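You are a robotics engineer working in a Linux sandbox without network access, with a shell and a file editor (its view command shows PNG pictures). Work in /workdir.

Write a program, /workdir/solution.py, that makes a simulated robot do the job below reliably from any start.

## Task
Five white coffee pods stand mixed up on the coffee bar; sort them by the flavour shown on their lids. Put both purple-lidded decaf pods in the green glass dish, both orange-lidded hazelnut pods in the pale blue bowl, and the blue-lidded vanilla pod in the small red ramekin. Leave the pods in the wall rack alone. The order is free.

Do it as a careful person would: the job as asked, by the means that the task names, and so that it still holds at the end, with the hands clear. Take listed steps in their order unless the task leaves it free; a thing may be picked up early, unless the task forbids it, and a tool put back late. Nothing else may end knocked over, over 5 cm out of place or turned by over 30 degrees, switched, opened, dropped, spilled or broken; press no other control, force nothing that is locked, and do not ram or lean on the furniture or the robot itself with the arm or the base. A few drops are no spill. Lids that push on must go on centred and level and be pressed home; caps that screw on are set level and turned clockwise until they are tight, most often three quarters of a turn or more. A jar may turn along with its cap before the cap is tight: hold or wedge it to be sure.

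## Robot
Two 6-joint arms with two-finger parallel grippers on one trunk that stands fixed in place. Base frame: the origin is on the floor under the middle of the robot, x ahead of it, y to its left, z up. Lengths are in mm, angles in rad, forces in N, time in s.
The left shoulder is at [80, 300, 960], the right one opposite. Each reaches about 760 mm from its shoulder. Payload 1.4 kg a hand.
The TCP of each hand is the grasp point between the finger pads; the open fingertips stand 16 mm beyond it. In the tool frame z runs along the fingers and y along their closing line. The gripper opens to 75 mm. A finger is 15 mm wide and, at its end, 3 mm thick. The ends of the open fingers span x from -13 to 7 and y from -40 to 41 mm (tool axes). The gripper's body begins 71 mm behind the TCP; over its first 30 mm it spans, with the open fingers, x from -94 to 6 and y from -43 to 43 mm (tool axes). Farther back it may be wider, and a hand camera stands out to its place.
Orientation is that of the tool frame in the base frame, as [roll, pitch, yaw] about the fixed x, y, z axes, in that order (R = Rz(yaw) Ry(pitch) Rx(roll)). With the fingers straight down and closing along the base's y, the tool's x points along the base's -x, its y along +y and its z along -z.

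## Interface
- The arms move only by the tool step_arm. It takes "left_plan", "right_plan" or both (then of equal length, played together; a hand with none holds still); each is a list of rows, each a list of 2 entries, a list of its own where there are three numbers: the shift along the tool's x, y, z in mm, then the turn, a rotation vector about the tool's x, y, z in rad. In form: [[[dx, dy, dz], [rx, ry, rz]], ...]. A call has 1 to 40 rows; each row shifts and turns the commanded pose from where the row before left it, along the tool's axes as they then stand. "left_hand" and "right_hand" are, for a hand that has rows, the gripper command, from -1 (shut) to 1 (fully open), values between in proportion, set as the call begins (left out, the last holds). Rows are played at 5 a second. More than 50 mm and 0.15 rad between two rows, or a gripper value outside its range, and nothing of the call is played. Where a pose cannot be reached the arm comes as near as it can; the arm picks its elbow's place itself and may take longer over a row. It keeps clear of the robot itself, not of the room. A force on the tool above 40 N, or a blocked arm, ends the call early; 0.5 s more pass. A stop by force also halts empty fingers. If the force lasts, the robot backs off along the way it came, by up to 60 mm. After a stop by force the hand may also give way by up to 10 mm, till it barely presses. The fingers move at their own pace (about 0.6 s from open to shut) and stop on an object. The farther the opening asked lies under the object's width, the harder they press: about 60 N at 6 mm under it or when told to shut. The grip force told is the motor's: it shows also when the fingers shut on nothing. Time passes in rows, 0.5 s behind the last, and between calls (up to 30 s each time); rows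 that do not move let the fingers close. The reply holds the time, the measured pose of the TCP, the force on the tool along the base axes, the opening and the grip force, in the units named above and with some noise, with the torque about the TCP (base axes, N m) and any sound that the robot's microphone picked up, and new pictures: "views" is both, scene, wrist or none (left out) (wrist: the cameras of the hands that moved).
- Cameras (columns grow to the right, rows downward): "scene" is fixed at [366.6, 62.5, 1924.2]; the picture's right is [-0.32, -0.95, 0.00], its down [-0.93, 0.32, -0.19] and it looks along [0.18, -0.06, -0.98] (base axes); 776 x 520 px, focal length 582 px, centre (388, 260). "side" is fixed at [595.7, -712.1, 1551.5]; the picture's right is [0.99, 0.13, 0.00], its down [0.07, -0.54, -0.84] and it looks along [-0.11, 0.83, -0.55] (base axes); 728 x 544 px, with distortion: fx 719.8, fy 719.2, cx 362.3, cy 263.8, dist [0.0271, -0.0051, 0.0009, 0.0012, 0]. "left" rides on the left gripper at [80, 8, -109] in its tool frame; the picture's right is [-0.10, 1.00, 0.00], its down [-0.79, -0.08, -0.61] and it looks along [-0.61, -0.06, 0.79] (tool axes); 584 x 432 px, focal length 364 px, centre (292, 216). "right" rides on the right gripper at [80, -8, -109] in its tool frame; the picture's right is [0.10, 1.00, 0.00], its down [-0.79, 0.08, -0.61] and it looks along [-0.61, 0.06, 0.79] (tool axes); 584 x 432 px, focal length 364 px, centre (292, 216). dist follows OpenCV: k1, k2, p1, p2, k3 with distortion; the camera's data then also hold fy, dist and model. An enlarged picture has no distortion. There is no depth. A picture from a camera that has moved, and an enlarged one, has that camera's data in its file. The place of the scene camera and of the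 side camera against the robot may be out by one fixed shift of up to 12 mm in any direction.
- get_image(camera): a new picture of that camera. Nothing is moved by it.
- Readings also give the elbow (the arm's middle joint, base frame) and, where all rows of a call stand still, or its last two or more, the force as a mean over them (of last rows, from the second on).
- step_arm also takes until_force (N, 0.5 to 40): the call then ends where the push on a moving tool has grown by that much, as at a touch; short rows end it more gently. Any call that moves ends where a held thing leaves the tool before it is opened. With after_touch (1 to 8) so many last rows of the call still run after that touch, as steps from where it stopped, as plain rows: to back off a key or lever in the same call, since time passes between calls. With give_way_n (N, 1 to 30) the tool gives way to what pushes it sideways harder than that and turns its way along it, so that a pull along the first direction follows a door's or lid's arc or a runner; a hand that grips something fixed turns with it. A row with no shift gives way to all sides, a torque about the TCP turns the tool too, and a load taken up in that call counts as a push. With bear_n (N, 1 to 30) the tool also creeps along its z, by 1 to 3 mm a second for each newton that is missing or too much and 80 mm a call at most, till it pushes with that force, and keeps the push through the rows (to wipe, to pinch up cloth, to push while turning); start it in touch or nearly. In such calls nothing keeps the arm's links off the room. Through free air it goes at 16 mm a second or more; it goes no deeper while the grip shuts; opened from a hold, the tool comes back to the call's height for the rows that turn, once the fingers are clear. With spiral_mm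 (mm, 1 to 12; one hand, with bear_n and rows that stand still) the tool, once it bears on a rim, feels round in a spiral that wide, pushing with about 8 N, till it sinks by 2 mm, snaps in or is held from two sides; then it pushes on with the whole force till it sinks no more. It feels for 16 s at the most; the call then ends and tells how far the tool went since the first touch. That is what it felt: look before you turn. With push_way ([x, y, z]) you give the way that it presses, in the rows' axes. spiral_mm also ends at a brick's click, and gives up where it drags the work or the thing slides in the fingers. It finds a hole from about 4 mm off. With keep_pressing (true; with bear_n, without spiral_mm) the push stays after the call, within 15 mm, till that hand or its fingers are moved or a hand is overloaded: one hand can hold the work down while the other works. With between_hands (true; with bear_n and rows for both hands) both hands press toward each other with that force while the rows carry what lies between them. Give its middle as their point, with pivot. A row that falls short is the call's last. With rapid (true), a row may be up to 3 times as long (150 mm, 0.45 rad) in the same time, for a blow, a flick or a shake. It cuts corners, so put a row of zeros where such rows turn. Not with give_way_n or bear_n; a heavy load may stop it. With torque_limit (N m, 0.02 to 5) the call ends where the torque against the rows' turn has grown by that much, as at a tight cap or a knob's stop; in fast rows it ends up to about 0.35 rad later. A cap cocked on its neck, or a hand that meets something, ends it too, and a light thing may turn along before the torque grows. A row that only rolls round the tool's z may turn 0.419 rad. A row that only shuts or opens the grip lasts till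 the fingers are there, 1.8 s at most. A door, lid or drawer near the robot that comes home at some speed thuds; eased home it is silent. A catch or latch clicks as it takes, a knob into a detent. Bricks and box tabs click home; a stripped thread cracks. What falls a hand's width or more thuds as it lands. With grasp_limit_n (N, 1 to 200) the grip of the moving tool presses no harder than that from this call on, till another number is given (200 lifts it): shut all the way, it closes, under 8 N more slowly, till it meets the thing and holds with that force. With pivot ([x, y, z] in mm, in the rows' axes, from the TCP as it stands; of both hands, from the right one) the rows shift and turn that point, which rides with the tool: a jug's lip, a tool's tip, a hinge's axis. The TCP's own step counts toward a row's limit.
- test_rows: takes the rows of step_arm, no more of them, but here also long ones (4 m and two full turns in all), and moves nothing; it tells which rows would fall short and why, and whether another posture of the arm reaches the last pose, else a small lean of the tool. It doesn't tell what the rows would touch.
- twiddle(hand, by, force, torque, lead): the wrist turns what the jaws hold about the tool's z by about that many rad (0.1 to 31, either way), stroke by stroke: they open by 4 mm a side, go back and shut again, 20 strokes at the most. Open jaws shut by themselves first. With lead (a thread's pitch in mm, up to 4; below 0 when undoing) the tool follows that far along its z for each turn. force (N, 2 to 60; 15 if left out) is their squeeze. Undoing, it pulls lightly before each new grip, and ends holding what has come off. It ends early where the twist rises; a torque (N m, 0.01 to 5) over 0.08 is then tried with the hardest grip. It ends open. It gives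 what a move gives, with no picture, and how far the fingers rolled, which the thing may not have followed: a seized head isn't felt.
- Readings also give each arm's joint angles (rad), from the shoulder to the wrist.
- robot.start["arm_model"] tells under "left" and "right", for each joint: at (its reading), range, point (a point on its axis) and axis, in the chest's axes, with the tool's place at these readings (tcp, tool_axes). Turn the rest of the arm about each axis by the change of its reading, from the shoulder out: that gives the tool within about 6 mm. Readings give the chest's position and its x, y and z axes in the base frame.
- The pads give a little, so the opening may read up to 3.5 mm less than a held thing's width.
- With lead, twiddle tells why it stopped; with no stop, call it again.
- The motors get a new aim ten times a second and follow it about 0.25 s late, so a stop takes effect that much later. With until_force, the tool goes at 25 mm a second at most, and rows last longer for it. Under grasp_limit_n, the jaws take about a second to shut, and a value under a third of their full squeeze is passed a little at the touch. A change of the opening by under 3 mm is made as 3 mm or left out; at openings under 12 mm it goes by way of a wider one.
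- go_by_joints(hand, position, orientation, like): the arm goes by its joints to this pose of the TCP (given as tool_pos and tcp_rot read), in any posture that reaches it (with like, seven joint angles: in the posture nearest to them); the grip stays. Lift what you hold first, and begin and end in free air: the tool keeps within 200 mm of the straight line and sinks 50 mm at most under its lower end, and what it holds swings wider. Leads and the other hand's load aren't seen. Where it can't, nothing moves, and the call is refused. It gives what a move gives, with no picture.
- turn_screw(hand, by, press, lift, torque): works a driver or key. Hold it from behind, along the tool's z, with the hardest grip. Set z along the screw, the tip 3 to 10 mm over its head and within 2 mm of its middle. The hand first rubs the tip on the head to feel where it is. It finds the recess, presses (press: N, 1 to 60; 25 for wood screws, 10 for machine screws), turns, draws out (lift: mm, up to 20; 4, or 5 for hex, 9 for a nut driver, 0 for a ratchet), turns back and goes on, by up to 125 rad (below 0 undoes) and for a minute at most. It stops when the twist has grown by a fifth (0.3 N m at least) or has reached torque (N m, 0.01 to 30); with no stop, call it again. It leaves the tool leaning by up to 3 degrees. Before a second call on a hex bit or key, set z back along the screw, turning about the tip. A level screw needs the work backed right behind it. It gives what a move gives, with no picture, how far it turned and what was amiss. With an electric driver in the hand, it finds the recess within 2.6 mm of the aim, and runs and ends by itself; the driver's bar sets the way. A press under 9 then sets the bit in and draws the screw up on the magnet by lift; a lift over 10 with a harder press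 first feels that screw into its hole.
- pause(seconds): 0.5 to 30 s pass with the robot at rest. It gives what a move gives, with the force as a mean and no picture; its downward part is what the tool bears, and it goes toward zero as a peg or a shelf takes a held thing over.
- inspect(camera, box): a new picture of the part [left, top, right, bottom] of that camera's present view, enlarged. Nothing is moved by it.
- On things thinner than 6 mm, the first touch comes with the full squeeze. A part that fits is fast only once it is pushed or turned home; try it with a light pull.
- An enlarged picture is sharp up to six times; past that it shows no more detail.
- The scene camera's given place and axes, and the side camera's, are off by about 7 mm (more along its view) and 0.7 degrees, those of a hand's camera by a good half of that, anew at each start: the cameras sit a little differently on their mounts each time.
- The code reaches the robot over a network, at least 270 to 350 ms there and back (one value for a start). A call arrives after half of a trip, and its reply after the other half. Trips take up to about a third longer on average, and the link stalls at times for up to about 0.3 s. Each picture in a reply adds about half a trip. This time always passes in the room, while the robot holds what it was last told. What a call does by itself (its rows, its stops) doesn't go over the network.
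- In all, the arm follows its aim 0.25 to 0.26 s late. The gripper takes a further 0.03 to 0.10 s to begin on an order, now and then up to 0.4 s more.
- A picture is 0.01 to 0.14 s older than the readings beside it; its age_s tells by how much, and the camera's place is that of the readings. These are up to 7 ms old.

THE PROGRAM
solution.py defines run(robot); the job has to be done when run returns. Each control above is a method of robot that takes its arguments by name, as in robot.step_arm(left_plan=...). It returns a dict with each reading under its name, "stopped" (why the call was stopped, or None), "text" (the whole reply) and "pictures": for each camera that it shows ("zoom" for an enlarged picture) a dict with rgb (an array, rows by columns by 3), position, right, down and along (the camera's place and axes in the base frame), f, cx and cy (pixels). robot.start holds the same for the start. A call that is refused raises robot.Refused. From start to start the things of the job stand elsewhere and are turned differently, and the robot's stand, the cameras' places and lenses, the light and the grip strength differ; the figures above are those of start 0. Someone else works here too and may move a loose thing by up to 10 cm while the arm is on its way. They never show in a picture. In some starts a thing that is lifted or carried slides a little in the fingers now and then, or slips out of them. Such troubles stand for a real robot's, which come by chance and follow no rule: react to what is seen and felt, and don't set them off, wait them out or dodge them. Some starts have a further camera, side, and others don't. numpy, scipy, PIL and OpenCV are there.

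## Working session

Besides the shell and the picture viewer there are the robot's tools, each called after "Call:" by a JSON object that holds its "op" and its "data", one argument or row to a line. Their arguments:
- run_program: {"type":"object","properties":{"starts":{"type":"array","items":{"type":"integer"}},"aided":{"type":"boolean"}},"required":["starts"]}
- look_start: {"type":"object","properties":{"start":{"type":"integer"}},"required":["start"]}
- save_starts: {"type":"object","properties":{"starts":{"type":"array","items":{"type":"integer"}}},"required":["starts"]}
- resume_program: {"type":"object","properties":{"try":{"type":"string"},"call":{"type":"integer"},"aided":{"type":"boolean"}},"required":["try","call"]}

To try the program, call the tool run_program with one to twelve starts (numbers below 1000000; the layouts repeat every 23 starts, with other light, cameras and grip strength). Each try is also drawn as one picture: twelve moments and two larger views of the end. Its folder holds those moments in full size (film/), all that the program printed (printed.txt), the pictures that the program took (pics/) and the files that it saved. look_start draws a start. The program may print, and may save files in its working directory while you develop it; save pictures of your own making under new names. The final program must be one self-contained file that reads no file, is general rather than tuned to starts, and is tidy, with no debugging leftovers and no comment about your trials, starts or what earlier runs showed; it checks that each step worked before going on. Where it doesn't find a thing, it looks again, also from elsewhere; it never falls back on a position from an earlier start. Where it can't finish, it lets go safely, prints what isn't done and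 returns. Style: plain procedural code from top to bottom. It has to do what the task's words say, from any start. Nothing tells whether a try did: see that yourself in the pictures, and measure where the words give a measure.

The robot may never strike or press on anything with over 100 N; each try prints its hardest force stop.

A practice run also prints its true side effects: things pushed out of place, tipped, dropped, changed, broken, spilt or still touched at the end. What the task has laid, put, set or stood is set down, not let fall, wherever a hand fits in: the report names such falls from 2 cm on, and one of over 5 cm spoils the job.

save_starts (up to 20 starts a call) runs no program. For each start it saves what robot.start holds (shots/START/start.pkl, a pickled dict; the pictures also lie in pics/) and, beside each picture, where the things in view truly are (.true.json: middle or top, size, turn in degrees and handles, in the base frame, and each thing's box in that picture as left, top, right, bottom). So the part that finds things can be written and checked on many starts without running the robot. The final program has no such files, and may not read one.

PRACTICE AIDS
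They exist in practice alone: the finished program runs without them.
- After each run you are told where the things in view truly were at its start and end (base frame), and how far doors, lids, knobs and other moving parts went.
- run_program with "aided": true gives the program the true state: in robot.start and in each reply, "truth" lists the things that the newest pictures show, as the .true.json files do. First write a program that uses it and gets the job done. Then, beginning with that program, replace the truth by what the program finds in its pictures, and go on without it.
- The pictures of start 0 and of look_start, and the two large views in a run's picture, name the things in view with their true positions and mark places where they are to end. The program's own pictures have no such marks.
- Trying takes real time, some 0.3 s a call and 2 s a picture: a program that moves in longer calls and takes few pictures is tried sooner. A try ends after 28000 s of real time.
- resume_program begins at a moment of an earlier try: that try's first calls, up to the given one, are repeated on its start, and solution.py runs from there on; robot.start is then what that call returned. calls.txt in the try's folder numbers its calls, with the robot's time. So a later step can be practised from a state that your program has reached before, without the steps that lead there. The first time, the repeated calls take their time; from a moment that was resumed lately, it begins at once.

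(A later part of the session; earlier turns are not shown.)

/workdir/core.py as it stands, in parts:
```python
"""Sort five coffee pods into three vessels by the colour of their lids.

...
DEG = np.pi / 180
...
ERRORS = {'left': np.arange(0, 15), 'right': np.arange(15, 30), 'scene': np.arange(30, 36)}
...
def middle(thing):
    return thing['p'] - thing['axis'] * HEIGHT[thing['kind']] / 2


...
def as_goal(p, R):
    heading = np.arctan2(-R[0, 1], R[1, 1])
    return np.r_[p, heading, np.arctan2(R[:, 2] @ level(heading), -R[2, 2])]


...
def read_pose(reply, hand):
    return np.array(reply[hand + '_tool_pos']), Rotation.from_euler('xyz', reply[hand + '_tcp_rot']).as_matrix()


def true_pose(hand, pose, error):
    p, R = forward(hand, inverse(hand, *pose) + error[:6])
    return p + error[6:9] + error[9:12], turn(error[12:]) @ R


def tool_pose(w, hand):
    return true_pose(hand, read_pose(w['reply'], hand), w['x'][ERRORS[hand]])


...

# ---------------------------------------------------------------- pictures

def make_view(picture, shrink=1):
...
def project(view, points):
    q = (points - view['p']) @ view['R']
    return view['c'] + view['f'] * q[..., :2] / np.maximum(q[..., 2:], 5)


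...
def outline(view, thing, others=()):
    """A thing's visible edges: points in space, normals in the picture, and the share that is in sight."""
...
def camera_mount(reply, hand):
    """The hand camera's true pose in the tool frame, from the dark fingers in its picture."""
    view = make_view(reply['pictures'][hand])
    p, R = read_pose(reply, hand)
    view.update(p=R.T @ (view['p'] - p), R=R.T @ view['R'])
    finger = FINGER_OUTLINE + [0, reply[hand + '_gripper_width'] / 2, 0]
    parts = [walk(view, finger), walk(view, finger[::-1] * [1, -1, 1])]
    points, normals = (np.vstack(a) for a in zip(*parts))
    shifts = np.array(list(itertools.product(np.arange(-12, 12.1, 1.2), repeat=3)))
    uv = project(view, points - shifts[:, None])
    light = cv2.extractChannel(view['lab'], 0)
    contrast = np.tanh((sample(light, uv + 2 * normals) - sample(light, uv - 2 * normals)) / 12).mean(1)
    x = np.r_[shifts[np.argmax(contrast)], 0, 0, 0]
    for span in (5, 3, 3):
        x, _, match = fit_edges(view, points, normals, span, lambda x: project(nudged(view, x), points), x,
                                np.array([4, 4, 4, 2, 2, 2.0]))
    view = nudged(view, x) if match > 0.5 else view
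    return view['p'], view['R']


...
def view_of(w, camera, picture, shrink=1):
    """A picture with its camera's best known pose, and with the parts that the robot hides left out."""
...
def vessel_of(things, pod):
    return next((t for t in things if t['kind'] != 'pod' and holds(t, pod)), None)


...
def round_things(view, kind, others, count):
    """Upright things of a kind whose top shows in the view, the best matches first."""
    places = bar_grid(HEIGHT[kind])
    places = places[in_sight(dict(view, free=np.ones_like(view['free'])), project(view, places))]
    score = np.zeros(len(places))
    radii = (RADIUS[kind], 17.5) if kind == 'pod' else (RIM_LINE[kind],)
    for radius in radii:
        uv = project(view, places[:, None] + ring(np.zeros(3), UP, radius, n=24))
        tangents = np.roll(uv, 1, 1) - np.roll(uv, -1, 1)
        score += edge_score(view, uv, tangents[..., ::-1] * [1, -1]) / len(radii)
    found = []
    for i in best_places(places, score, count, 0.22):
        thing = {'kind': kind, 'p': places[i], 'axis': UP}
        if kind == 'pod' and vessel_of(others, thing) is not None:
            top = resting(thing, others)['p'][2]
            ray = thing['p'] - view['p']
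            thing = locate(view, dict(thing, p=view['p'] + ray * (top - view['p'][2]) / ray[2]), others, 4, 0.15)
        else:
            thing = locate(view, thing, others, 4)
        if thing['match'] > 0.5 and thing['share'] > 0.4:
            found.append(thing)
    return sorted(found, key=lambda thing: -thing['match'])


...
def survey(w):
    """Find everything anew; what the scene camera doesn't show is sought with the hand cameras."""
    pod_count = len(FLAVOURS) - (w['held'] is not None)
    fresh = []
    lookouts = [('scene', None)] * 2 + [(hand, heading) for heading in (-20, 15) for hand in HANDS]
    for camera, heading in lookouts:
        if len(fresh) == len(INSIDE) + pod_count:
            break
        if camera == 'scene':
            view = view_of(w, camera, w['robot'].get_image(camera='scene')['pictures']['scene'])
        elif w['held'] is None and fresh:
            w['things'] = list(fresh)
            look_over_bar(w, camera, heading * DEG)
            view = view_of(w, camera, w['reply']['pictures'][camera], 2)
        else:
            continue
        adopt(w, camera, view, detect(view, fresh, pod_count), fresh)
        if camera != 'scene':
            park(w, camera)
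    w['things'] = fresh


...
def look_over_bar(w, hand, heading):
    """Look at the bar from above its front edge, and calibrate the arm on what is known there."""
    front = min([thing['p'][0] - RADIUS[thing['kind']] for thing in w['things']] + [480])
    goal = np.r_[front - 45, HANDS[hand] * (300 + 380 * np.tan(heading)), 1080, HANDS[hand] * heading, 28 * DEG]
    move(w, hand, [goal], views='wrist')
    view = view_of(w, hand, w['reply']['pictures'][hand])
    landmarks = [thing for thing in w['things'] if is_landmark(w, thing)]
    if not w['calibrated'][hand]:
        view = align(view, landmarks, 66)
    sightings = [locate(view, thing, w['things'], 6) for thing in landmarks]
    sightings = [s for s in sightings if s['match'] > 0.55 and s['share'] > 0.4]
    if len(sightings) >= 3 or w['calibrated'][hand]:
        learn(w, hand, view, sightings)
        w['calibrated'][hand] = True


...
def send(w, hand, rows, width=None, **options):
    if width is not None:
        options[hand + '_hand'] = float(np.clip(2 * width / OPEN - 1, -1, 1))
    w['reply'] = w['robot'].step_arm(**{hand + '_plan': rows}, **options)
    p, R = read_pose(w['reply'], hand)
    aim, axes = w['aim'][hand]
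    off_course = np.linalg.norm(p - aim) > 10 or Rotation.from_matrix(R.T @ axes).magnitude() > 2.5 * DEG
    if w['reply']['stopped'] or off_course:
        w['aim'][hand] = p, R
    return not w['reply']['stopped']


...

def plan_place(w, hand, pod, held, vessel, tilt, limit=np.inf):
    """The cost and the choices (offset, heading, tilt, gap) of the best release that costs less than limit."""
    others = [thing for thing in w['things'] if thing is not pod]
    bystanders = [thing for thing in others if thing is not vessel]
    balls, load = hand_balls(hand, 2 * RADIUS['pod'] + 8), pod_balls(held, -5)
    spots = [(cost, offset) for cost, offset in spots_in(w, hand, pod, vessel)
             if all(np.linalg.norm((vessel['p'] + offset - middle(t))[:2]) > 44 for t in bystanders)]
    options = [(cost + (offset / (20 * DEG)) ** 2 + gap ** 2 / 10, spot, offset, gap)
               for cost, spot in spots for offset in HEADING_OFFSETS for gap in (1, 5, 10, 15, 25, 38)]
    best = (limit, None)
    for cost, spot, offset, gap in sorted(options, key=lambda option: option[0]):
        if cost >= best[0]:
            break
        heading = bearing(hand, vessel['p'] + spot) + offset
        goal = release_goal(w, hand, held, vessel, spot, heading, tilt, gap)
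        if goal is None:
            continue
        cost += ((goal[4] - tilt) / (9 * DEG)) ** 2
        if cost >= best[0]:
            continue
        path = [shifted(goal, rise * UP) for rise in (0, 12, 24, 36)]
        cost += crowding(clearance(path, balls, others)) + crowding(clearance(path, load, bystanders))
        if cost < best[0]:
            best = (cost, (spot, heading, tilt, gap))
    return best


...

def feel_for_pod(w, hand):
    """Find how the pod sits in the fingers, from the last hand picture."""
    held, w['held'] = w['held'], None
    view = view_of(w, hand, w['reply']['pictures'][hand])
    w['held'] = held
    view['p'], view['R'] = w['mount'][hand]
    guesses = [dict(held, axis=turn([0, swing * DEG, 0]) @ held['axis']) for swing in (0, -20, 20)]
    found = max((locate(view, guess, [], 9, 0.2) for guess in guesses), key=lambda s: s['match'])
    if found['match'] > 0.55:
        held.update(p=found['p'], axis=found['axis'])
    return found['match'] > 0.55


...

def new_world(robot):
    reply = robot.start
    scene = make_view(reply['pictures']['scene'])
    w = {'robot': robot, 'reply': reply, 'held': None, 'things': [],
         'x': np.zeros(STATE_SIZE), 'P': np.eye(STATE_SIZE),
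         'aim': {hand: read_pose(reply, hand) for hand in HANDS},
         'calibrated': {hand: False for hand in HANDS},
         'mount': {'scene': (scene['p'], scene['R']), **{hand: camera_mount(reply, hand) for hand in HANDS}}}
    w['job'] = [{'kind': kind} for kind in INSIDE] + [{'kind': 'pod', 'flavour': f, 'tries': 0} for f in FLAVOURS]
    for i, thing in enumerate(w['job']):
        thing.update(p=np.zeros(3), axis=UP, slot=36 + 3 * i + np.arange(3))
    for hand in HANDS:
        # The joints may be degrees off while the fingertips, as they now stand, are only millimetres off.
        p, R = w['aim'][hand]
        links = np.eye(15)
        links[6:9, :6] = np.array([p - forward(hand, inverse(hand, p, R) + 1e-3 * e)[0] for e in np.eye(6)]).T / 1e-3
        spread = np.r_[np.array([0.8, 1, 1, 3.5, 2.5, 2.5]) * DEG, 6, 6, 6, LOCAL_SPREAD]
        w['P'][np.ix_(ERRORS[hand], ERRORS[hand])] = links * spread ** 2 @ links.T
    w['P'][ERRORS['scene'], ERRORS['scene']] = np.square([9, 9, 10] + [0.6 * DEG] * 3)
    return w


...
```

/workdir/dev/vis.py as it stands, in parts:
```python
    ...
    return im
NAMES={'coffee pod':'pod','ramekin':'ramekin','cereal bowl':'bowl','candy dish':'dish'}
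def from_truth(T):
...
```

```bash
cd /workdir && python3 - <<'EOF'
s=open('core.py').read()
old="""        if thing['match'] > 0.5 and thing['share'] > 0.4:
            found.append(thing)"""
new="""        if thing['match'] > (0.55 if kind == 'pod' else 0.4) and thing['share'] > 0.4:
            found.append(thing)"""
assert old in s; s=s.replace(old,new)
open('core.py','w').write(s)
EOF
cat > dev/hook.py <<'EOF'


# ================================================================ DEV ONLY
import pickle as _pk, time as _tm, traceback as _tb
np.set_printoptions(suppress=True, linewidth=200, precision=1)
_L = {'f': None, 'n': 0, 'w': None, 'truth': {}, 'replies': [], 'inlook': False, 'loc': []}


def _log(*a):
    print(*a, file=_L['f'], flush=True)


def _name(t):
    return (t.get('flavour') or t['kind'])[:4] + (str((int(t['slot'][0]) - 36) // 3) if 'slot' in t else '')


def _true_things(r):
    T = r.get('truth')
    T = T if isinstance(T, list) or T is None else T['things']
    kinds = {'coffee pod': 'pod', 'ramekin': 'ramekin', 'cereal bowl': 'bowl', 'candy dish': 'dish'}
    return [dict(t, kind=kinds[t['name']]) for t in T or [] if t['name'] in kinds]


def _err(t):
    T = [u for u in _L['truth'].get('now', []) if u['kind'] == t['kind']]
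    if not T:
        return ''
    e = min((middle(t) - np.array(u['centre']) for u in T), key=np.linalg.norm)
    return 'err%s' % e if np.linalg.norm(e) < 60 else 'err?'


class _Robot:
    def __init__(self, robot):
        self.r, self.start, self.Refused = robot, robot.start, robot.Refused

    def __getattr__(self, name):
        def call(**k):
            r = getattr(self.r, name)(**k)
            _L['n'] += 1
            _L['replies'].append((name, k, dict(r)))
            if r.get('truth') is not None and r.get('pictures'):
                _L['truth']['now'] = _true_things(r)
            if name == 'step_arm':
                h = 'left' if 'left_plan' in k else 'right'
                w = _L['w']
                g = as_goal(*true_pose(h, read_pose(r, h), w['x'][ERRORS[h]]))
                _log('  #%d t%.0f %s n%d' % (_L['n'], r['t'], h[0], len(k[h + '_plan'])), g[:3], g[3:] / DEG, 'lag', read_pose(r, h)[0] - w['aim'][h][0],
                     'w', r[h + '_gripper_width'], 'gf', r[h + '_grasp_force'], 'F', r[h + '_force'], r['stopped'] or '',
                     'SHORT' if 'short' in r['text'] else '', [l for l in r['text'].split('\n') if 'sound' in l or 'heard' in l] or '')
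            else:
                _log('  #%d %s' % (_L['n'], name))
            return r
        return call


def _overlay(view, things, tag):
    im = view['rgb'].astype(np.uint8).copy()
    im[view['free'] == 0] = im[view['free'] == 0] * 0.6 + np.array([0, 0, 60])
    for t in things:
        pts = outline(view, t, things)[0]
        for u in project(view, pts):
            cv2.circle(im, tuple(np.rint(u).astype(int).tolist()), 1, (0, 255, 0), -1)
    cv2.putText(im, '%d %s' % (_L['n'], tag), (4, 16), 0, .55, (255, 255, 0), 2)
    cv2.imwrite('d%03d_%s.jpg' % (_L['n'], tag), im[..., ::-1])


def _wrap(name):
    def deco(f):
        orig = globals()[name]
        globals()[name] = lambda *a, **k: f(orig, *a, **k)
    return deco


@_wrap('new_world')
def _(orig, robot):
    _L['w'] = orig(robot)
    return _L['w']


@_wrap('locate')
def _(orig, view, thing, *a, **k):
    s = orig(view, thing, *a, **k)
    if _L['inlook'] and s['share'] > 0.1:
        _L['loc'].append('%s%s m%.2f s%.2f d%.0f' % ('S:' if view['rgb'].shape[1] > 600 else '', _name(thing), s['match'], s['share'], np.linalg.norm(s['p'] - thing['p'])))
    return s


def _looked(tag, w, hand, f):
    _L['inlook'], _L['loc'] = True, []
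    before = tool_pose(w, hand)[0]
    out = f()
    _L['inlook'] = False
    _log(tag, out, 'tool moved', tool_pose(w, hand)[0] - before, '|', ', '.join(_L['loc']))
    return out


@_wrap('look')
def _(orig, w, hand, target=None, *a, **k):
    out = _looked('look', w, hand, lambda: orig(w, hand, target, *a, **k))
    if target is not None:
        _log('   target', _name(target), target['p'], _err(target))
    for cam, pic in w['reply']['pictures'].items():
        if cam in (hand, 'scene'):
            _overlay(view_of(w, cam, pic), w['things'], cam)
    return out


@_wrap('look_over_bar')
def _(orig, w, hand, *a):
    _looked('over_bar', w, hand, lambda: orig(w, hand, *a))
    _log('   cal', w['calibrated'], w['x'][ERRORS[hand]][:6] / DEG, w['x'][ERRORS[hand]][6:9])
    _overlay(view_of(w, hand, w['reply']['pictures'][hand]), w['things'], hand)


@_wrap('feel_for_pod')
def _(orig, w, hand):
    p0 = w['held']['p'].copy()
    out = _looked('feel', w, hand, lambda: orig(w, hand))
    held = w['held']
    p, R = tool_pose(w, hand)
    world = {'kind': 'pod', 'p': p + R @ held['p'], 'axis': R @ held['axis']}
    _log('   held', p0, '->', held['p'], 'lean %.0f' % (np.arccos(world['axis'][2]) / DEG), _err(world))
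    view = make_view(w['reply']['pictures'][hand]); view['p'], view['R'] = w['mount'][hand]
    _overlay(view, [held], 'held')
    return out


@_wrap('survey')
def _(orig, w):
    orig(w)
    _log('SURVEY', len(w['things']))
    for t in w['things']:
        v = vessel_of(w['things'], t) if t['kind'] == 'pod' else None
        _log('     ', _name(t), t['p'], 'lean %.0f' % (np.arccos(np.clip(t['axis'][2], -1, 1)) / DEG), v['kind'] if v else '', _err(t))
    last = [r for n, k, r in _L['replies'] if 'scene' in r.get('pictures', {})][-1]
    _overlay(view_of(w, 'scene', last['pictures']['scene']), w['things'], 'survey')


@_wrap('plan')
def _(orig, w, pods):
    t = _tm.time()
    _L['inplan'] = True
    out = orig(w, pods)
    _L['inplan'] = False
    _log('PLAN %.1fs' % (_tm.time() - t), out and (out[0], _name(out[1]), out[2][:3], out[2][3:] / DEG))
    return out


@_wrap('plan_place')
def _(orig, *a, **k):
    out = orig(*a, **k)
    if not _L.get('inplan'):
        _log('plan_place cost %.1f' % out[0], out[1] and (out[1][0], 'head %.0f tilt %.0f gap %s' % (out[1][1] / DEG, out[1][2] / DEG, out[1][3])))
    return out


for _n in ('pick', 'place', 'lower'):
    @_wrap(_n)
    def _(orig, *a, _n=_n, **k):
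        out = orig(*a, **k)
        _log('==', _n, out)
        if not out:
            print(_n, 'failed at call', _L['n'])
        return out


_run = run


def run(robot):
    _L['f'] = open('log.txt', 'w')
    try:
        _run(_Robot(robot))
    except Exception:
        _log(_tb.format_exc())
        print(_tb.format_exc()[-700:])
    finally:
        _pk.dump([('start', {}, dict(robot.start))] + _L['replies'], open('log.pkl', 'wb'))
EOF
cat > dev/mk.sh <<'EOF'
cd /workdir && cat core.py dev/hook.py > solution.py && python3 -c "import solution"
EOF
sh dev/mk.sh
```

```text
(no output)
```

Call:
{"op": "run_program", "data": {
  "starts": [0],
  "aided": true
}}

```text
start 0: the program ran to its end; ended at 332 s after 128 calls; force stops 0; side effects: none; picture: runs/005_start0/film.png
truly, at the start (base frame, mm): coffee pod middle [554.0, -59.0, 947.0], turned 108.0 degrees; candy dish middle [660.0, -215.0, 958.0], turned -90.0 degrees; coffee pod middle [540.0, -140.0, 947.0], turned -90.0 degrees; coffee pod middle [546.0, 122.0, 947.0], turned -97.0 degrees; cereal bowl middle [729.0, 202.0, 950.0], turned 125.0 degrees; coffee pod middle [564.0, 270.0, 947.0], turned -65.0 degrees; coffee pod middle [537.0, 32.0, 947.0], turned 14.0 degrees; ramekin middle [700.0, 4.0, 948.0], turned -93.0 degrees; creamer cup middle [653.0, -369.0, 945.0], turned -90.0 degrees; creamer cup middle [659.0, -409.0, 945.0], turned -50.0 degrees; creamer cup middle [664.0, -447.0, 945.0], turned -10.0 degrees; sachet basket middle [690.0, -400.0, 1040.0], turned -82.0 degrees; sweetener pack middle [692.0, -400.0, 998.0], turned -82.0 degrees; sweetener pack middle [709.0, -400.0, 1002.0], turned -82.0 degrees; sweetener pack middle [725.0, -400.0,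 1006.0], turned -82.0 degrees; tall mug middle [614.0, -570.0, 1024.0], turned -94.0 degrees
truly, at the end (base frame, mm): coffee pod middle [630.0, -217.0, 961.0], turned 68.0 degrees; candy dish middle [659.0, -214.0, 958.0], turned -92.0 degrees; coffee pod middle [678.0, -215.0, 953.0], turned -84.0 degrees; coffee pod middle [685.0, 204.0, 960.0], turned -82.0 degrees; cereal bowl middle [709.0, 209.0, 950.0], turned 128.0 degrees; coffee pod middle [731.0, 208.0, 959.0], turned -74.0 degrees; coffee pod middle [685.0, 6.0, 952.0], turned 39.0 degrees; ramekin middle [700.0, 4.0, 948.0], turned -93.0 degrees; brew key middle [554.0, -553.0, 1159.0], slid to -0.0 (shut 0.0, open 2.0); tall mug middle [614.0, -570.0, 1024.0], turned -94.0 degrees; cup size dial middle [561.0, -683.0, 955.0], turned to 0.0 degrees (shut 0.0, open 120.0); creamer cup middle [653.0, -369.0, 945.0], turned -90.0 degrees; creamer cup middle [659.0, -409.0, 945.0], turned -50.0 degrees; brewer lid middle [618.0, -590.0, 1228.0], turned to -0.0 degrees (shut 0.0, open 88.0); creamer cup middle [664.0, -447.0, 945.0], turned -10.0 degrees
truly, parts that move: brew key slides from 0 (shut) to 2 (open) mm: -0 at the start, -0 to -0 on the way, -0 at the end; brewer lid turns from 0 (shut) to 88 (open) degrees: -0 at the start, -0 to -0 on the way, -0 at the end; cup size dial turns from 0 (shut) to 120 (open) degrees: 0 at the start, 0 to 0 on the way, 0 at the end
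lower failed at call 64
lower failed at call 67
lower failed at call 70
Not done: a pod with a orange lid is not in the bowl.
```

```bash
cd /workdir/runs/005_start0 && ls | head -30 | tr '\n' ' '; cut -c1-260 log.txt | sed -n 1,125p
```

```text
calls.txt d005_survey.jpg d006_left.jpg d008_right.jpg d010_survey.jpg d011_right.jpg d011_scene.jpg d012_right.jpg d013_right.jpg d019_held.jpg d020_held.jpg d020_right.jpg d020_scene.jpg d025_held.jpg d025_right.jpg d034_survey.jpg d035_left.jpg d035_scene.jpg d036_left.jpg d037_left.jpg d043_held.jpg d044_held.jpg d044_left.jpg d044_scene.jpg d047_held.jpg d047_left.jpg d056_survey.jpg d057_right.jpg d057_scene.jpg d058_right.jpg   #1 t2 l n4 [374.4 301.8 975.2] [-0.  -0.2] lag [-0.3 -0.5 -4.8] w 75.1 gf 0.2 F [0.4, 0.7, -1.5]   
  #2 t5 l n11 [ 250.5  419.6 1085.6] [29.9 34.6] lag [ 0.5 -0.4  0.6] w 75.1 gf 0.1 F [2.3, -1.0, 2.5]   
  #3 t7 r n4 [ 368.6 -302.5  974.5] [ 0.  -1.5] lag [ 0.1  0.2 -5. ] w 75.1 gf 0.0 F [-0.8, 1.0, -2.0]   
  #4 t10 r n11 [ 250.2 -420.  1086.2] [-30.3  34.9] lag [0.2 0.  1.2] w 75.1 gf 0.0 F [-0.8, -1.2, 0.0]   
  #5 get_image
SURVEY 8
      blue7 [548.8  40.7 969. ] lean 0  err[11.8  8.7  0. ]
      purp3 [ 552.2 -133.8  969. ] lean 0  err[12.2  6.2  0. ]
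      purp4 [566.1 -51.6 969. ] lean 0  err[12.1  7.4  0. ]
      oran5 [557.9 132.3 969. ] lean 0  err[11.9 10.3  0. ]
      oran6 [575.9 282.8 969. ] lean 0  err[11.9 12.8  0. ]
      rame0 [714.4  12.5 969. ] lean 0  err[14.4  8.5 -1. ]
      dish2 [ 673.6 -209.7  991. ] lean 0  err[13.6  5.3 -0. ]
      bowl1 [743.  213.9 975. ] lean 0  err[14.  11.9  0. ]
  #6 t14 l n12 [ 435.2  163.2 1081.2] [-19.2  28.6] lag [0.2 1.5 1.2] w 75.1 gf 0.1 F [-3.1, 0.6, -3.5]   
over_bar None tool moved [ 190.4 -247.7   -9.8] | blue7 m0.96 s0.85 d6, purp3 m0.98 s1.00 d9, purp4 m0.96 s1.00 d7, oran5 m1.00 s1.00 d5, oran6 m1.00 s1.00 d5, rame0 m0.97 s1.00 d4, dish2 m0.71 s0.58 d13, bowl1 m0.92 s0.69 d4
   cal {'left': True, 'right': False} [ 0.2  0.2  0.4  3.   0.1 -0.9] [17.4  3.9  1.6]
  #7 t19 l n14 [ 250.8  419.7 1087.5] [30.  34.9] lag [ 0.9 -0.4  2.5] w 75.1 gf 0.1 F [0.6, -0.2, 1.9]   
  #8 t23 r n12 [ 433.9 -163.  1079.5] [19.4 28.1] lag [-1.1 -1.3 -0.5] w 75.1 gf 0.0 F [-4.3, -1.5, -4.4]   
over_bar None tool moved [182.1 261.    2.9] | blue7 m1.00 s1.00 d2, purp3 m1.00 s1.00 d2, purp4 m1.00 s1.00 d3, oran5 m1.00 s1.00 d2, oran6 m0.92 s1.00 d1, rame0 m1.00 s1.00 d2, dish2 m0.81 s0.85 d1, bowl1 m0.98 s0.46 d3
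   cal {'left': True, 'right': True} [-0.  -0.  -0.  -3.6 -3.1  0.3] [-12.3  -9.6   3.4]
  #9 t27 r n15 [ 253.  -419.9 1087.2] [-30.5  35.4] lag [ 3.  -0.1  2.2] w 75.1 gf 0.0 F [2.8, -0.2, 3.5]   
  #10 get_image
SURVEY 8
      blue7 [540.1  33.4 969. ] lean 0  err[ 3.1  1.4 -0. ]
      oran5 [549.2 123.6 969. ] lean 0  err[3.2 1.6 0. ]
      oran6 [567.3 271.7 969. ] lean 0  err[ 3.3  1.7 -0. ]
      purp3 [ 543.1 -138.9  969. ] lean 0  err[ 3.1  1.1 -0. ]
      rame0 [703.3   5.1 969. ] lean 0  err[ 3.3  1.1 -1. ]
      purp4 [557.  -57.8 969. ] lean 0  err[ 3.   1.2 -0. ]
      bowl1 [732.  203.4 975. ] lean 0  err[3.  1.4 0. ]
      dish2 [ 663.2 -214.3  991. ] lean 0  err[3.2 0.7 0. ]
PLAN 0.3s ('right', 'purp3', array([ 539.1, -140.3,  968.8]), array([18.4, 48. ]))
  #11 t33 r n14 [ 479.1 -161.9 1032.6] [18.  48.5] lag [ 0.  -1.6  6.8] w 75.1 gf 0.0 F [0.5, 0.5, 1.3]   
look True tool moved [ 0.7 -0.9 -0.3] | S:blue7 m1.00 s1.00 d1, S:oran5 m1.00 s1.00 d1, S:oran6 m1.00 s1.00 d1, S:purp3 m1.00 s1.00 d1, S:rame0 m0.94 s1.00 d1, S:purp4 m1.00 s1.00 d2, S:bowl1 m1.00 s1.00 d3, S:dish2 m0.80 s1.00 d5, blue7 m1.00 s1.00 d2, oran5 
   target purp3 [ 544.  -138.6  969. ] err[4.  1.4 0. ]
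  #12 t35 r n5 [ 509.5 -151.8  993.8] [18.3 47.3] lag [-3.9 -2.9 -0.3] w 75.1 gf 0.0 F [-2.4, -1.4, -0.1]   
look True tool moved [ 0.2  0.3 -0.8] | blue7 m0.98 s0.70 d2, purp3 m1.00 s1.00 d1, rame0 m0.97 s0.47 d4, purp4 m0.99 s0.88 d1, bowl1 m0.98 s0.71 d7, dish2 m0.97 s0.72 d2
   target purp3 [ 544.2 -138.3  969. ] err[4.2 1.7 0. ]
  #13 t38 r n8 [ 534.1 -143.1  971.5] [18.3 47.4] lag [-3.3 -2.5  0.2] w 75.1 gf 0.1 F [-4.7, -1.3, -0.6]   
look True tool moved [-0.1  0.2  0.1] | blue7 m0.98 s0.48 d1, purp3 m0.96 s1.00 d1, rame0 m0.91 s0.36 d23, purp4 m0.94 s0.68 d0, bowl1 m0.98 s0.53 d12, dish2 m0.94 s0.53 d1
   target purp3 [ 544.4 -138.2  968.9] err[ 4.4  1.8 -0.1]
  #14 t40 r n2 [ 536.6 -141.8  967.9] [18.3 47.2] lag [-3.9 -2.3 -0.6] w 75.1 gf 0.0 F [-3.7, -0.7, -1.0]   
  #15 t41 r n2 [ 541.3 -140.   970.6] [18.3 47.6] lag [-2.5 -2.6  1.3] w 75.1 gf 0.0 F [-4.7, -2.3, -0.7]   
  #16 t42 r n2 [ 541.4 -139.6  970.7] [18.3 47.8] lag [-1.6 -2.6  3. ] w 75.1 gf 0.2 F [-3.4, -2.1, -0.2]   
  #17 t44 r n2 [ 542.3 -138.   970.1] [18.3 48.2] lag [ 0.4 -1.1  4.1] w 75.1 gf 0.1 F [1.4, -0.7, 2.0]   
  #18 t48 r n6 [ 541.7 -137.9  967.9] [18.5 48.2] lag [-0.2 -1.   1.9] w 48.1 gf 16.4 F [1.6, -0.3, 2.3]   
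== pick True
  #19 t50 r n7 [ 540.8 -138.6 1010.9] [18.5 47.2] lag [ -1.   -0.7 -10.8] w 48.1 gf 15.7 F [0.8, -0.1, -1.9]   
feel True tool moved [0. 0. 0.] | pod m0.94 s0.76 d1, pod m0.77 s0.73 d7, pod m0.94 s0.74 d1
   held [-2.4  0.   1.2] -> [-1.9  0.3  0. ] lean 1 err[3.5 2.  0.3]
plan_place cost 0.3 (array([25.7,  3.7,  0. ]), 'head 8 tilt 48 gap 1')
  #20 t54 r n16 [ 684.5 -208.8 1061.8] [ 8.6 59.6] lag [-2.7  1.6 16.7] w 48.1 gf 16.0 F [3.2, 0.0, 2.3]   
feel True tool moved [0. 0. 0.] | pod m0.94 s0.80 d2, pod m0.58 s0.84 d6, pod m0.66 s0.72 d2
   held [-1.9  0.3  0. ] -> [-2.4  0.3  2.1] lean 12 err[-1.2 -0.5  5.3]
look True tool moved [-0.   0.   0.6] | S:blue7 m1.00 s1.00 d1, S:oran5 m1.00 s1.00 d1, S:oran6 m1.00 s1.00 d1, S:rame0 m0.92 s1.00 d2, S:purp4 m1.00 s1.00 d2, S:bowl1 m1.00 s1.00 d2, S:dish2 m0.75 s0.47 d2, dish2 m0.56 s0.15 d27
   target dish2 [ 690.  -206.9  991. ] err[30.   8.1  0. ]
  #21 t57 r n7 [ 712.  -204.8 1039.6] [ 8.4 62.9] lag [ 2.8 -0.3 -3.3] w 48.1 gf 16.5 F [11.4, 2.3, 6.1]   
  #22 t59 r n2 [ 712.4 -204.2 1038.9] [ 8.4 63.2] lag [ 5.8 -0.1 -6.9] w 48.1 gf 16.0 F [-2.3, -0.6, -0.3]   
  #23 t60 r n2 [ 709.5 -204.1 1038.6] [ 8.4 62.8] lag [  5.8   0.2 -10.7] w 48.1 gf 16.1 F [9.3, 2.6, 2.4]   
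  #24 t62 r n4 [ 702.4 -205.6 1045.6] [ 8.2 62.2] lag [-1.3 -1.1 -4.1] w 48.1 gf 15.7 F [6.8, 0.5, 1.1]   
  #25 t64 r n9 [ 709.9 -205.  1032.6] [ 7.6 61.8] lag [ 1.4 -0.5 39.8] w 48.1 gf 16.0 F [-6.0, -0.9, 3.5]   
feel True tool moved [0. 0. 0.] | pod m1.00 s0.78 d1, pod m0.50 s0.85 d8, pod m1.00 s0.78 d1
   held [-2.4  0.3  2.1] -> [-2.4  0.4  1.3] lean 13 err[-2.1  2.4  4.6]
look False tool moved [0. 0. 0.] | 
   target dish2 [ 690.  -206.9  991. ] err[27.   7.1 -3. ]
  #26 t68 r n10 [ 712.7 -203.2  988.4] [ 8.2 59. ] lag [2.6 1.1 8.3] w 48.1 gf 16.0 F [0.1, 1.0, 6.3]   
  #27 t69 r n3 [ 714.9 -204.3  988.1] [ 8.1 60.5] lag [ 7.3  1.1 14.8] w 48.1 gf 16.3 F [9.4, 1.5, 7.2]   
  #28 t71 r n5 [ 713.5 -204.9  986.4] [ 8.3 61.4] lag [10.3  0.6 12.8] w 48.1 gf 16.1 F [0.1, 0.2, 6.2]   
  #29 t72 r n4 [ 705.6 -203.8  982.9] [ 8.3 58.9] lag [2.6 1.1 9.8] w 48.1 gf 16.2 F [7.1, 1.1, 8.0]   
  #30 t74 r n4 [ 694.  -206.1  962.9] [ 8.2 54.7] lag [-12.3  -2.4 -19.2] w 58.9 gf 0.2 F [-5.0, -1.7, 4.1]   
== lower True
== place True
  #31 t79 r n20 [ 253.8 -415.7 1099.5] [-30.5  28.1] lag [ 3.1  2.9 17.5] w 58.9 gf 0.1 F [1.4, 0.5, -1.2]   
  #32 t81 r n3 [ 253.3 -415.8 1099.5] [-30.5  28. ] lag [-0.5  0.   0. ] w 75.1 gf 0.0 F [0.9, 1.2, -0.4]   
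  #33 get_image
  #34 get_image
SURVEY 8
      blue7 [540.6  33.7 969.1] lean 0  err[3.6 1.7 0.1]
      oran6 [567.1 272.  969. ] lean 0  err[ 3.1  2.  -0. ]
      oran5 [549.4 123.9 969. ] lean 0  err[ 3.4  1.9 -0. ]
      rame0 [703.5   6.  969. ] lean 0  err[ 3.5  2.  -1. ]
      purp4 [557.8 -57.3 969. ] lean 0  err[3.8 1.7 0. ]
      bowl1 [732.  204.1 975.1] lean 0  err[3.  2.1 0.1]
      dish2 [ 663.3 -211.7  991. ] lean 0  err[ 4.3  2.3 -0. ]
      purp3 [ 670.3 -205.4  978.2] lean 18 dish err[-2.6  3.9  4.4]
PLAN 0.4s ('left', 'oran6', array([563. , 272.3, 968.3]), array([-3.2, 54. ]))
  #35 t87 l n12 [ 493.9  278.  1024.5] [-2.7 54.2] lag [-0.4  2.   6.3] w 75.1 gf 0.0 F [0.4, -0.1, 1.9]   
look True tool moved [-0.7 -0.1 -0.9] | S:blue7 m1.00 s1.00 d1, S:oran6 m1.00 s1.00 d1, S:oran5 m1.00 s1.00 d1, S:rame0 m0.94 s1.00 d2, S:purp4 m1.00 s1.00 d2, S:bowl1 m1.00 s1.00 d2, S:dish2 m0.83 s1.00 d6, oran6 m1.00 s1.00 d2, oran5 m0.79 s0.62 d1, rame0 m0
   target oran6 [567.6 272.  969. ] err[3.6 2.  0. ]
  #36 t89 l n5 [529.3 275.8 989.4] [-2.9 53.2] lag [-3.2  2.  -1.5] w 75.1 gf 0.1 F [-3.5, 0.3, -0.5]   
look True tool moved [-0.7  0.3  0. ] | oran6 m1.00 s1.00 d1, oran5 m0.95 s0.35 d0, rame0 m0.97 s0.53 d25, bowl1 m0.81 s0.70 d4
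   target oran6 [567.8 272.1 969. ] err[ 3.8  2.1 -0. ]
  #37 t92 l n8 [556.4 274.4 969.5] [-2.9 53.3] lag [-3.9  2.  -1.3] w 75.1 gf 0.0 F [-4.9, -0.1, -0.2]   
look True tool moved [-0.1  0.1  0. ] | oran6 m0.99 s1.00 d1, rame0 m1.00 s0.44 d30, bowl1 m0.86 s0.63 d1
   target oran6 [568.1 272.1 969. ] err[ 4.1  2.1 -0. ]
  #38 t94 l n2 [559.7 274.2 967.4] [-3.1 53.3] lag [-4.1  1.9 -1.1] w 75.1 gf 0.1 F [-4.8, 1.1, 0.2]   
  #39 t95 l n2 [564.7 273.1 970. ] [-3.1 53.7] lag [-3.1  2.5  0.8] w 75.1 gf 0.0 F [-3.6, 0.4, -0.9]   
  #40 t96 l n2 [564.8 271.7 970.2] [-3.2 53.7] lag [-2.3  1.8  2.5] w 75.1 gf 0.1 F [-2.7, 1.0, -0.1]   
  #41 t98 l n2 [566.1 271.6 971.1] [-3.2 54.1] lag [-0.3  1.1  5.2] w 75.1 gf 0.1 F [0.4, 0.5, 2.9]   
  #42 t101 l n6 [566.1 271.4 970.2] [-3.1 54.2] lag [-0.3  0.9  4.3] w 49.3 gf 16.3 F [-1.5, 0.4, -0.3]   
== pick True
  #43 t104 l n7 [ 565.3  271.9 1015.3] [-3.2 53. ] lag [-0.4  0.5 -9.1] w 49.3 gf 16.3 F [0.0, 0.4, -2.1]   
feel True tool moved [0. 0. 0.] | pod m0.99 s0.81 d1, pod m0.99 s0.82 d1, pod m0.91 s0.82 d1
   held [-0.2 -0.   2.3] -> [ 0.1 -0.2  1.4] lean 0 err[4.3 2.7 1.3]
plan_place cost 0.9 (array([25.7, -3.7,  0. ]), 'head -8 tilt 54 gap 1')
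  #44 t108 l n17 [ 754.4  203.7 1039.2] [-8. 67.] lag [-0.4  2.5  7.6] w 48.4 gf 11.9 F [0.4, 0.5, 2.2]   
feel True tool moved [0. 0. 0.] | pod m0.98 s0.78 d0, pod m0.98 s0.80 d0, pod m0.98 s0.77 d0
   held [ 0.1 -0.2  1.4] -> [ 0.1 -0.3  1.1] lean 14 err[11.4  0.7  7.3]
look True tool moved [-1.5 -1.5 -6. ] | S:blue7 m1.00 s1.00 d1, S:oran5 m1.00 s1.00 d1, S:rame0 m0.88 s1.00 d10, S:purp4 m1.00 s1.00 d2, S:bowl1 m1.00 s0.31 d1, S:dish2 m0.79 s1.00 d6, bowl1 m1.00 s0.29 d20
   target bowl1 [749.7 199.3 975.2] err[20.7 -2.7  0.2]
  #45 t110 l n4 [ 766.8  198.4 1034.1] [-7.9 70.9] lag [-2.5  1.8  5.1] w 48.4 gf 11.9 F [-7.4, 1.9, -1.6]   
  #46 t112 l n2 [ 769.2  196.8 1030.3] [-8.  70.9] lag [-2.2  1.8  5.9] w 48.4 gf 12.0 F [-5.4, 0.8, -0.5]   
  #47 t114 l n5 [ 768.2  197.2 1000.1] [-7.9 67.9] lag [-1.2  0.5  6.4] w 48.1 gf 9.8 F [1.7, -0.9, 0.8]   
feel False tool moved [0. 0. 0.] | pod m0.00 s0.77 d1, pod m0.00 s0.83 d3, pod m0.00 s0.80 d3
   held [ 0.1 -0.3  1.1] -> [ 0.1 -0.3  1.1] lean 14 err[10.6  0.1  2.3]
look True tool moved [-0.5 -0.5 -3.2] | bowl1 m0.96 s0.17 d6
   target bowl1 [744.9 199.2 975.3] err[15.9 -2.8  0.3]
  #48 t116 l n3 [766.7 196.8 988.3] [-8.1 67.6] lag [1.5 0.3 6.8] w 48.1 gf 9.4 F [8.5, -1.5, 2.2]   
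  #49 t117 l n3 [765.6 196.2 987. ] [-8.1 68. ] lag [ 1.9 -0.  11.4] w 48.1 gf 9.5 F [-1.2, 0.2, 2.5]   
  #50 t119 l n4 [765.1 196.  986.2] [-8.  68.4] lag [ 2.1 -0.5 11.8] w 48.1 gf 9.5 F [1.7, 0.2, 0.9]   
  #51 t120 l n4 [765.  196.4 985.2] [-8.  68.4] lag [ 2.3 -0.6 10.8] w 48.1 gf 9.6 F [4.8, -0.4, 4.9]   
  #52 t122 l n4 [765.9 196.3 986.6] [-8.  68.9] lag [ 0.8 -0.1  1.4] w 59.2 gf 0.0 F [-4.3, 1.5, -1.4]  SHORT 
== lower True
== place True
```

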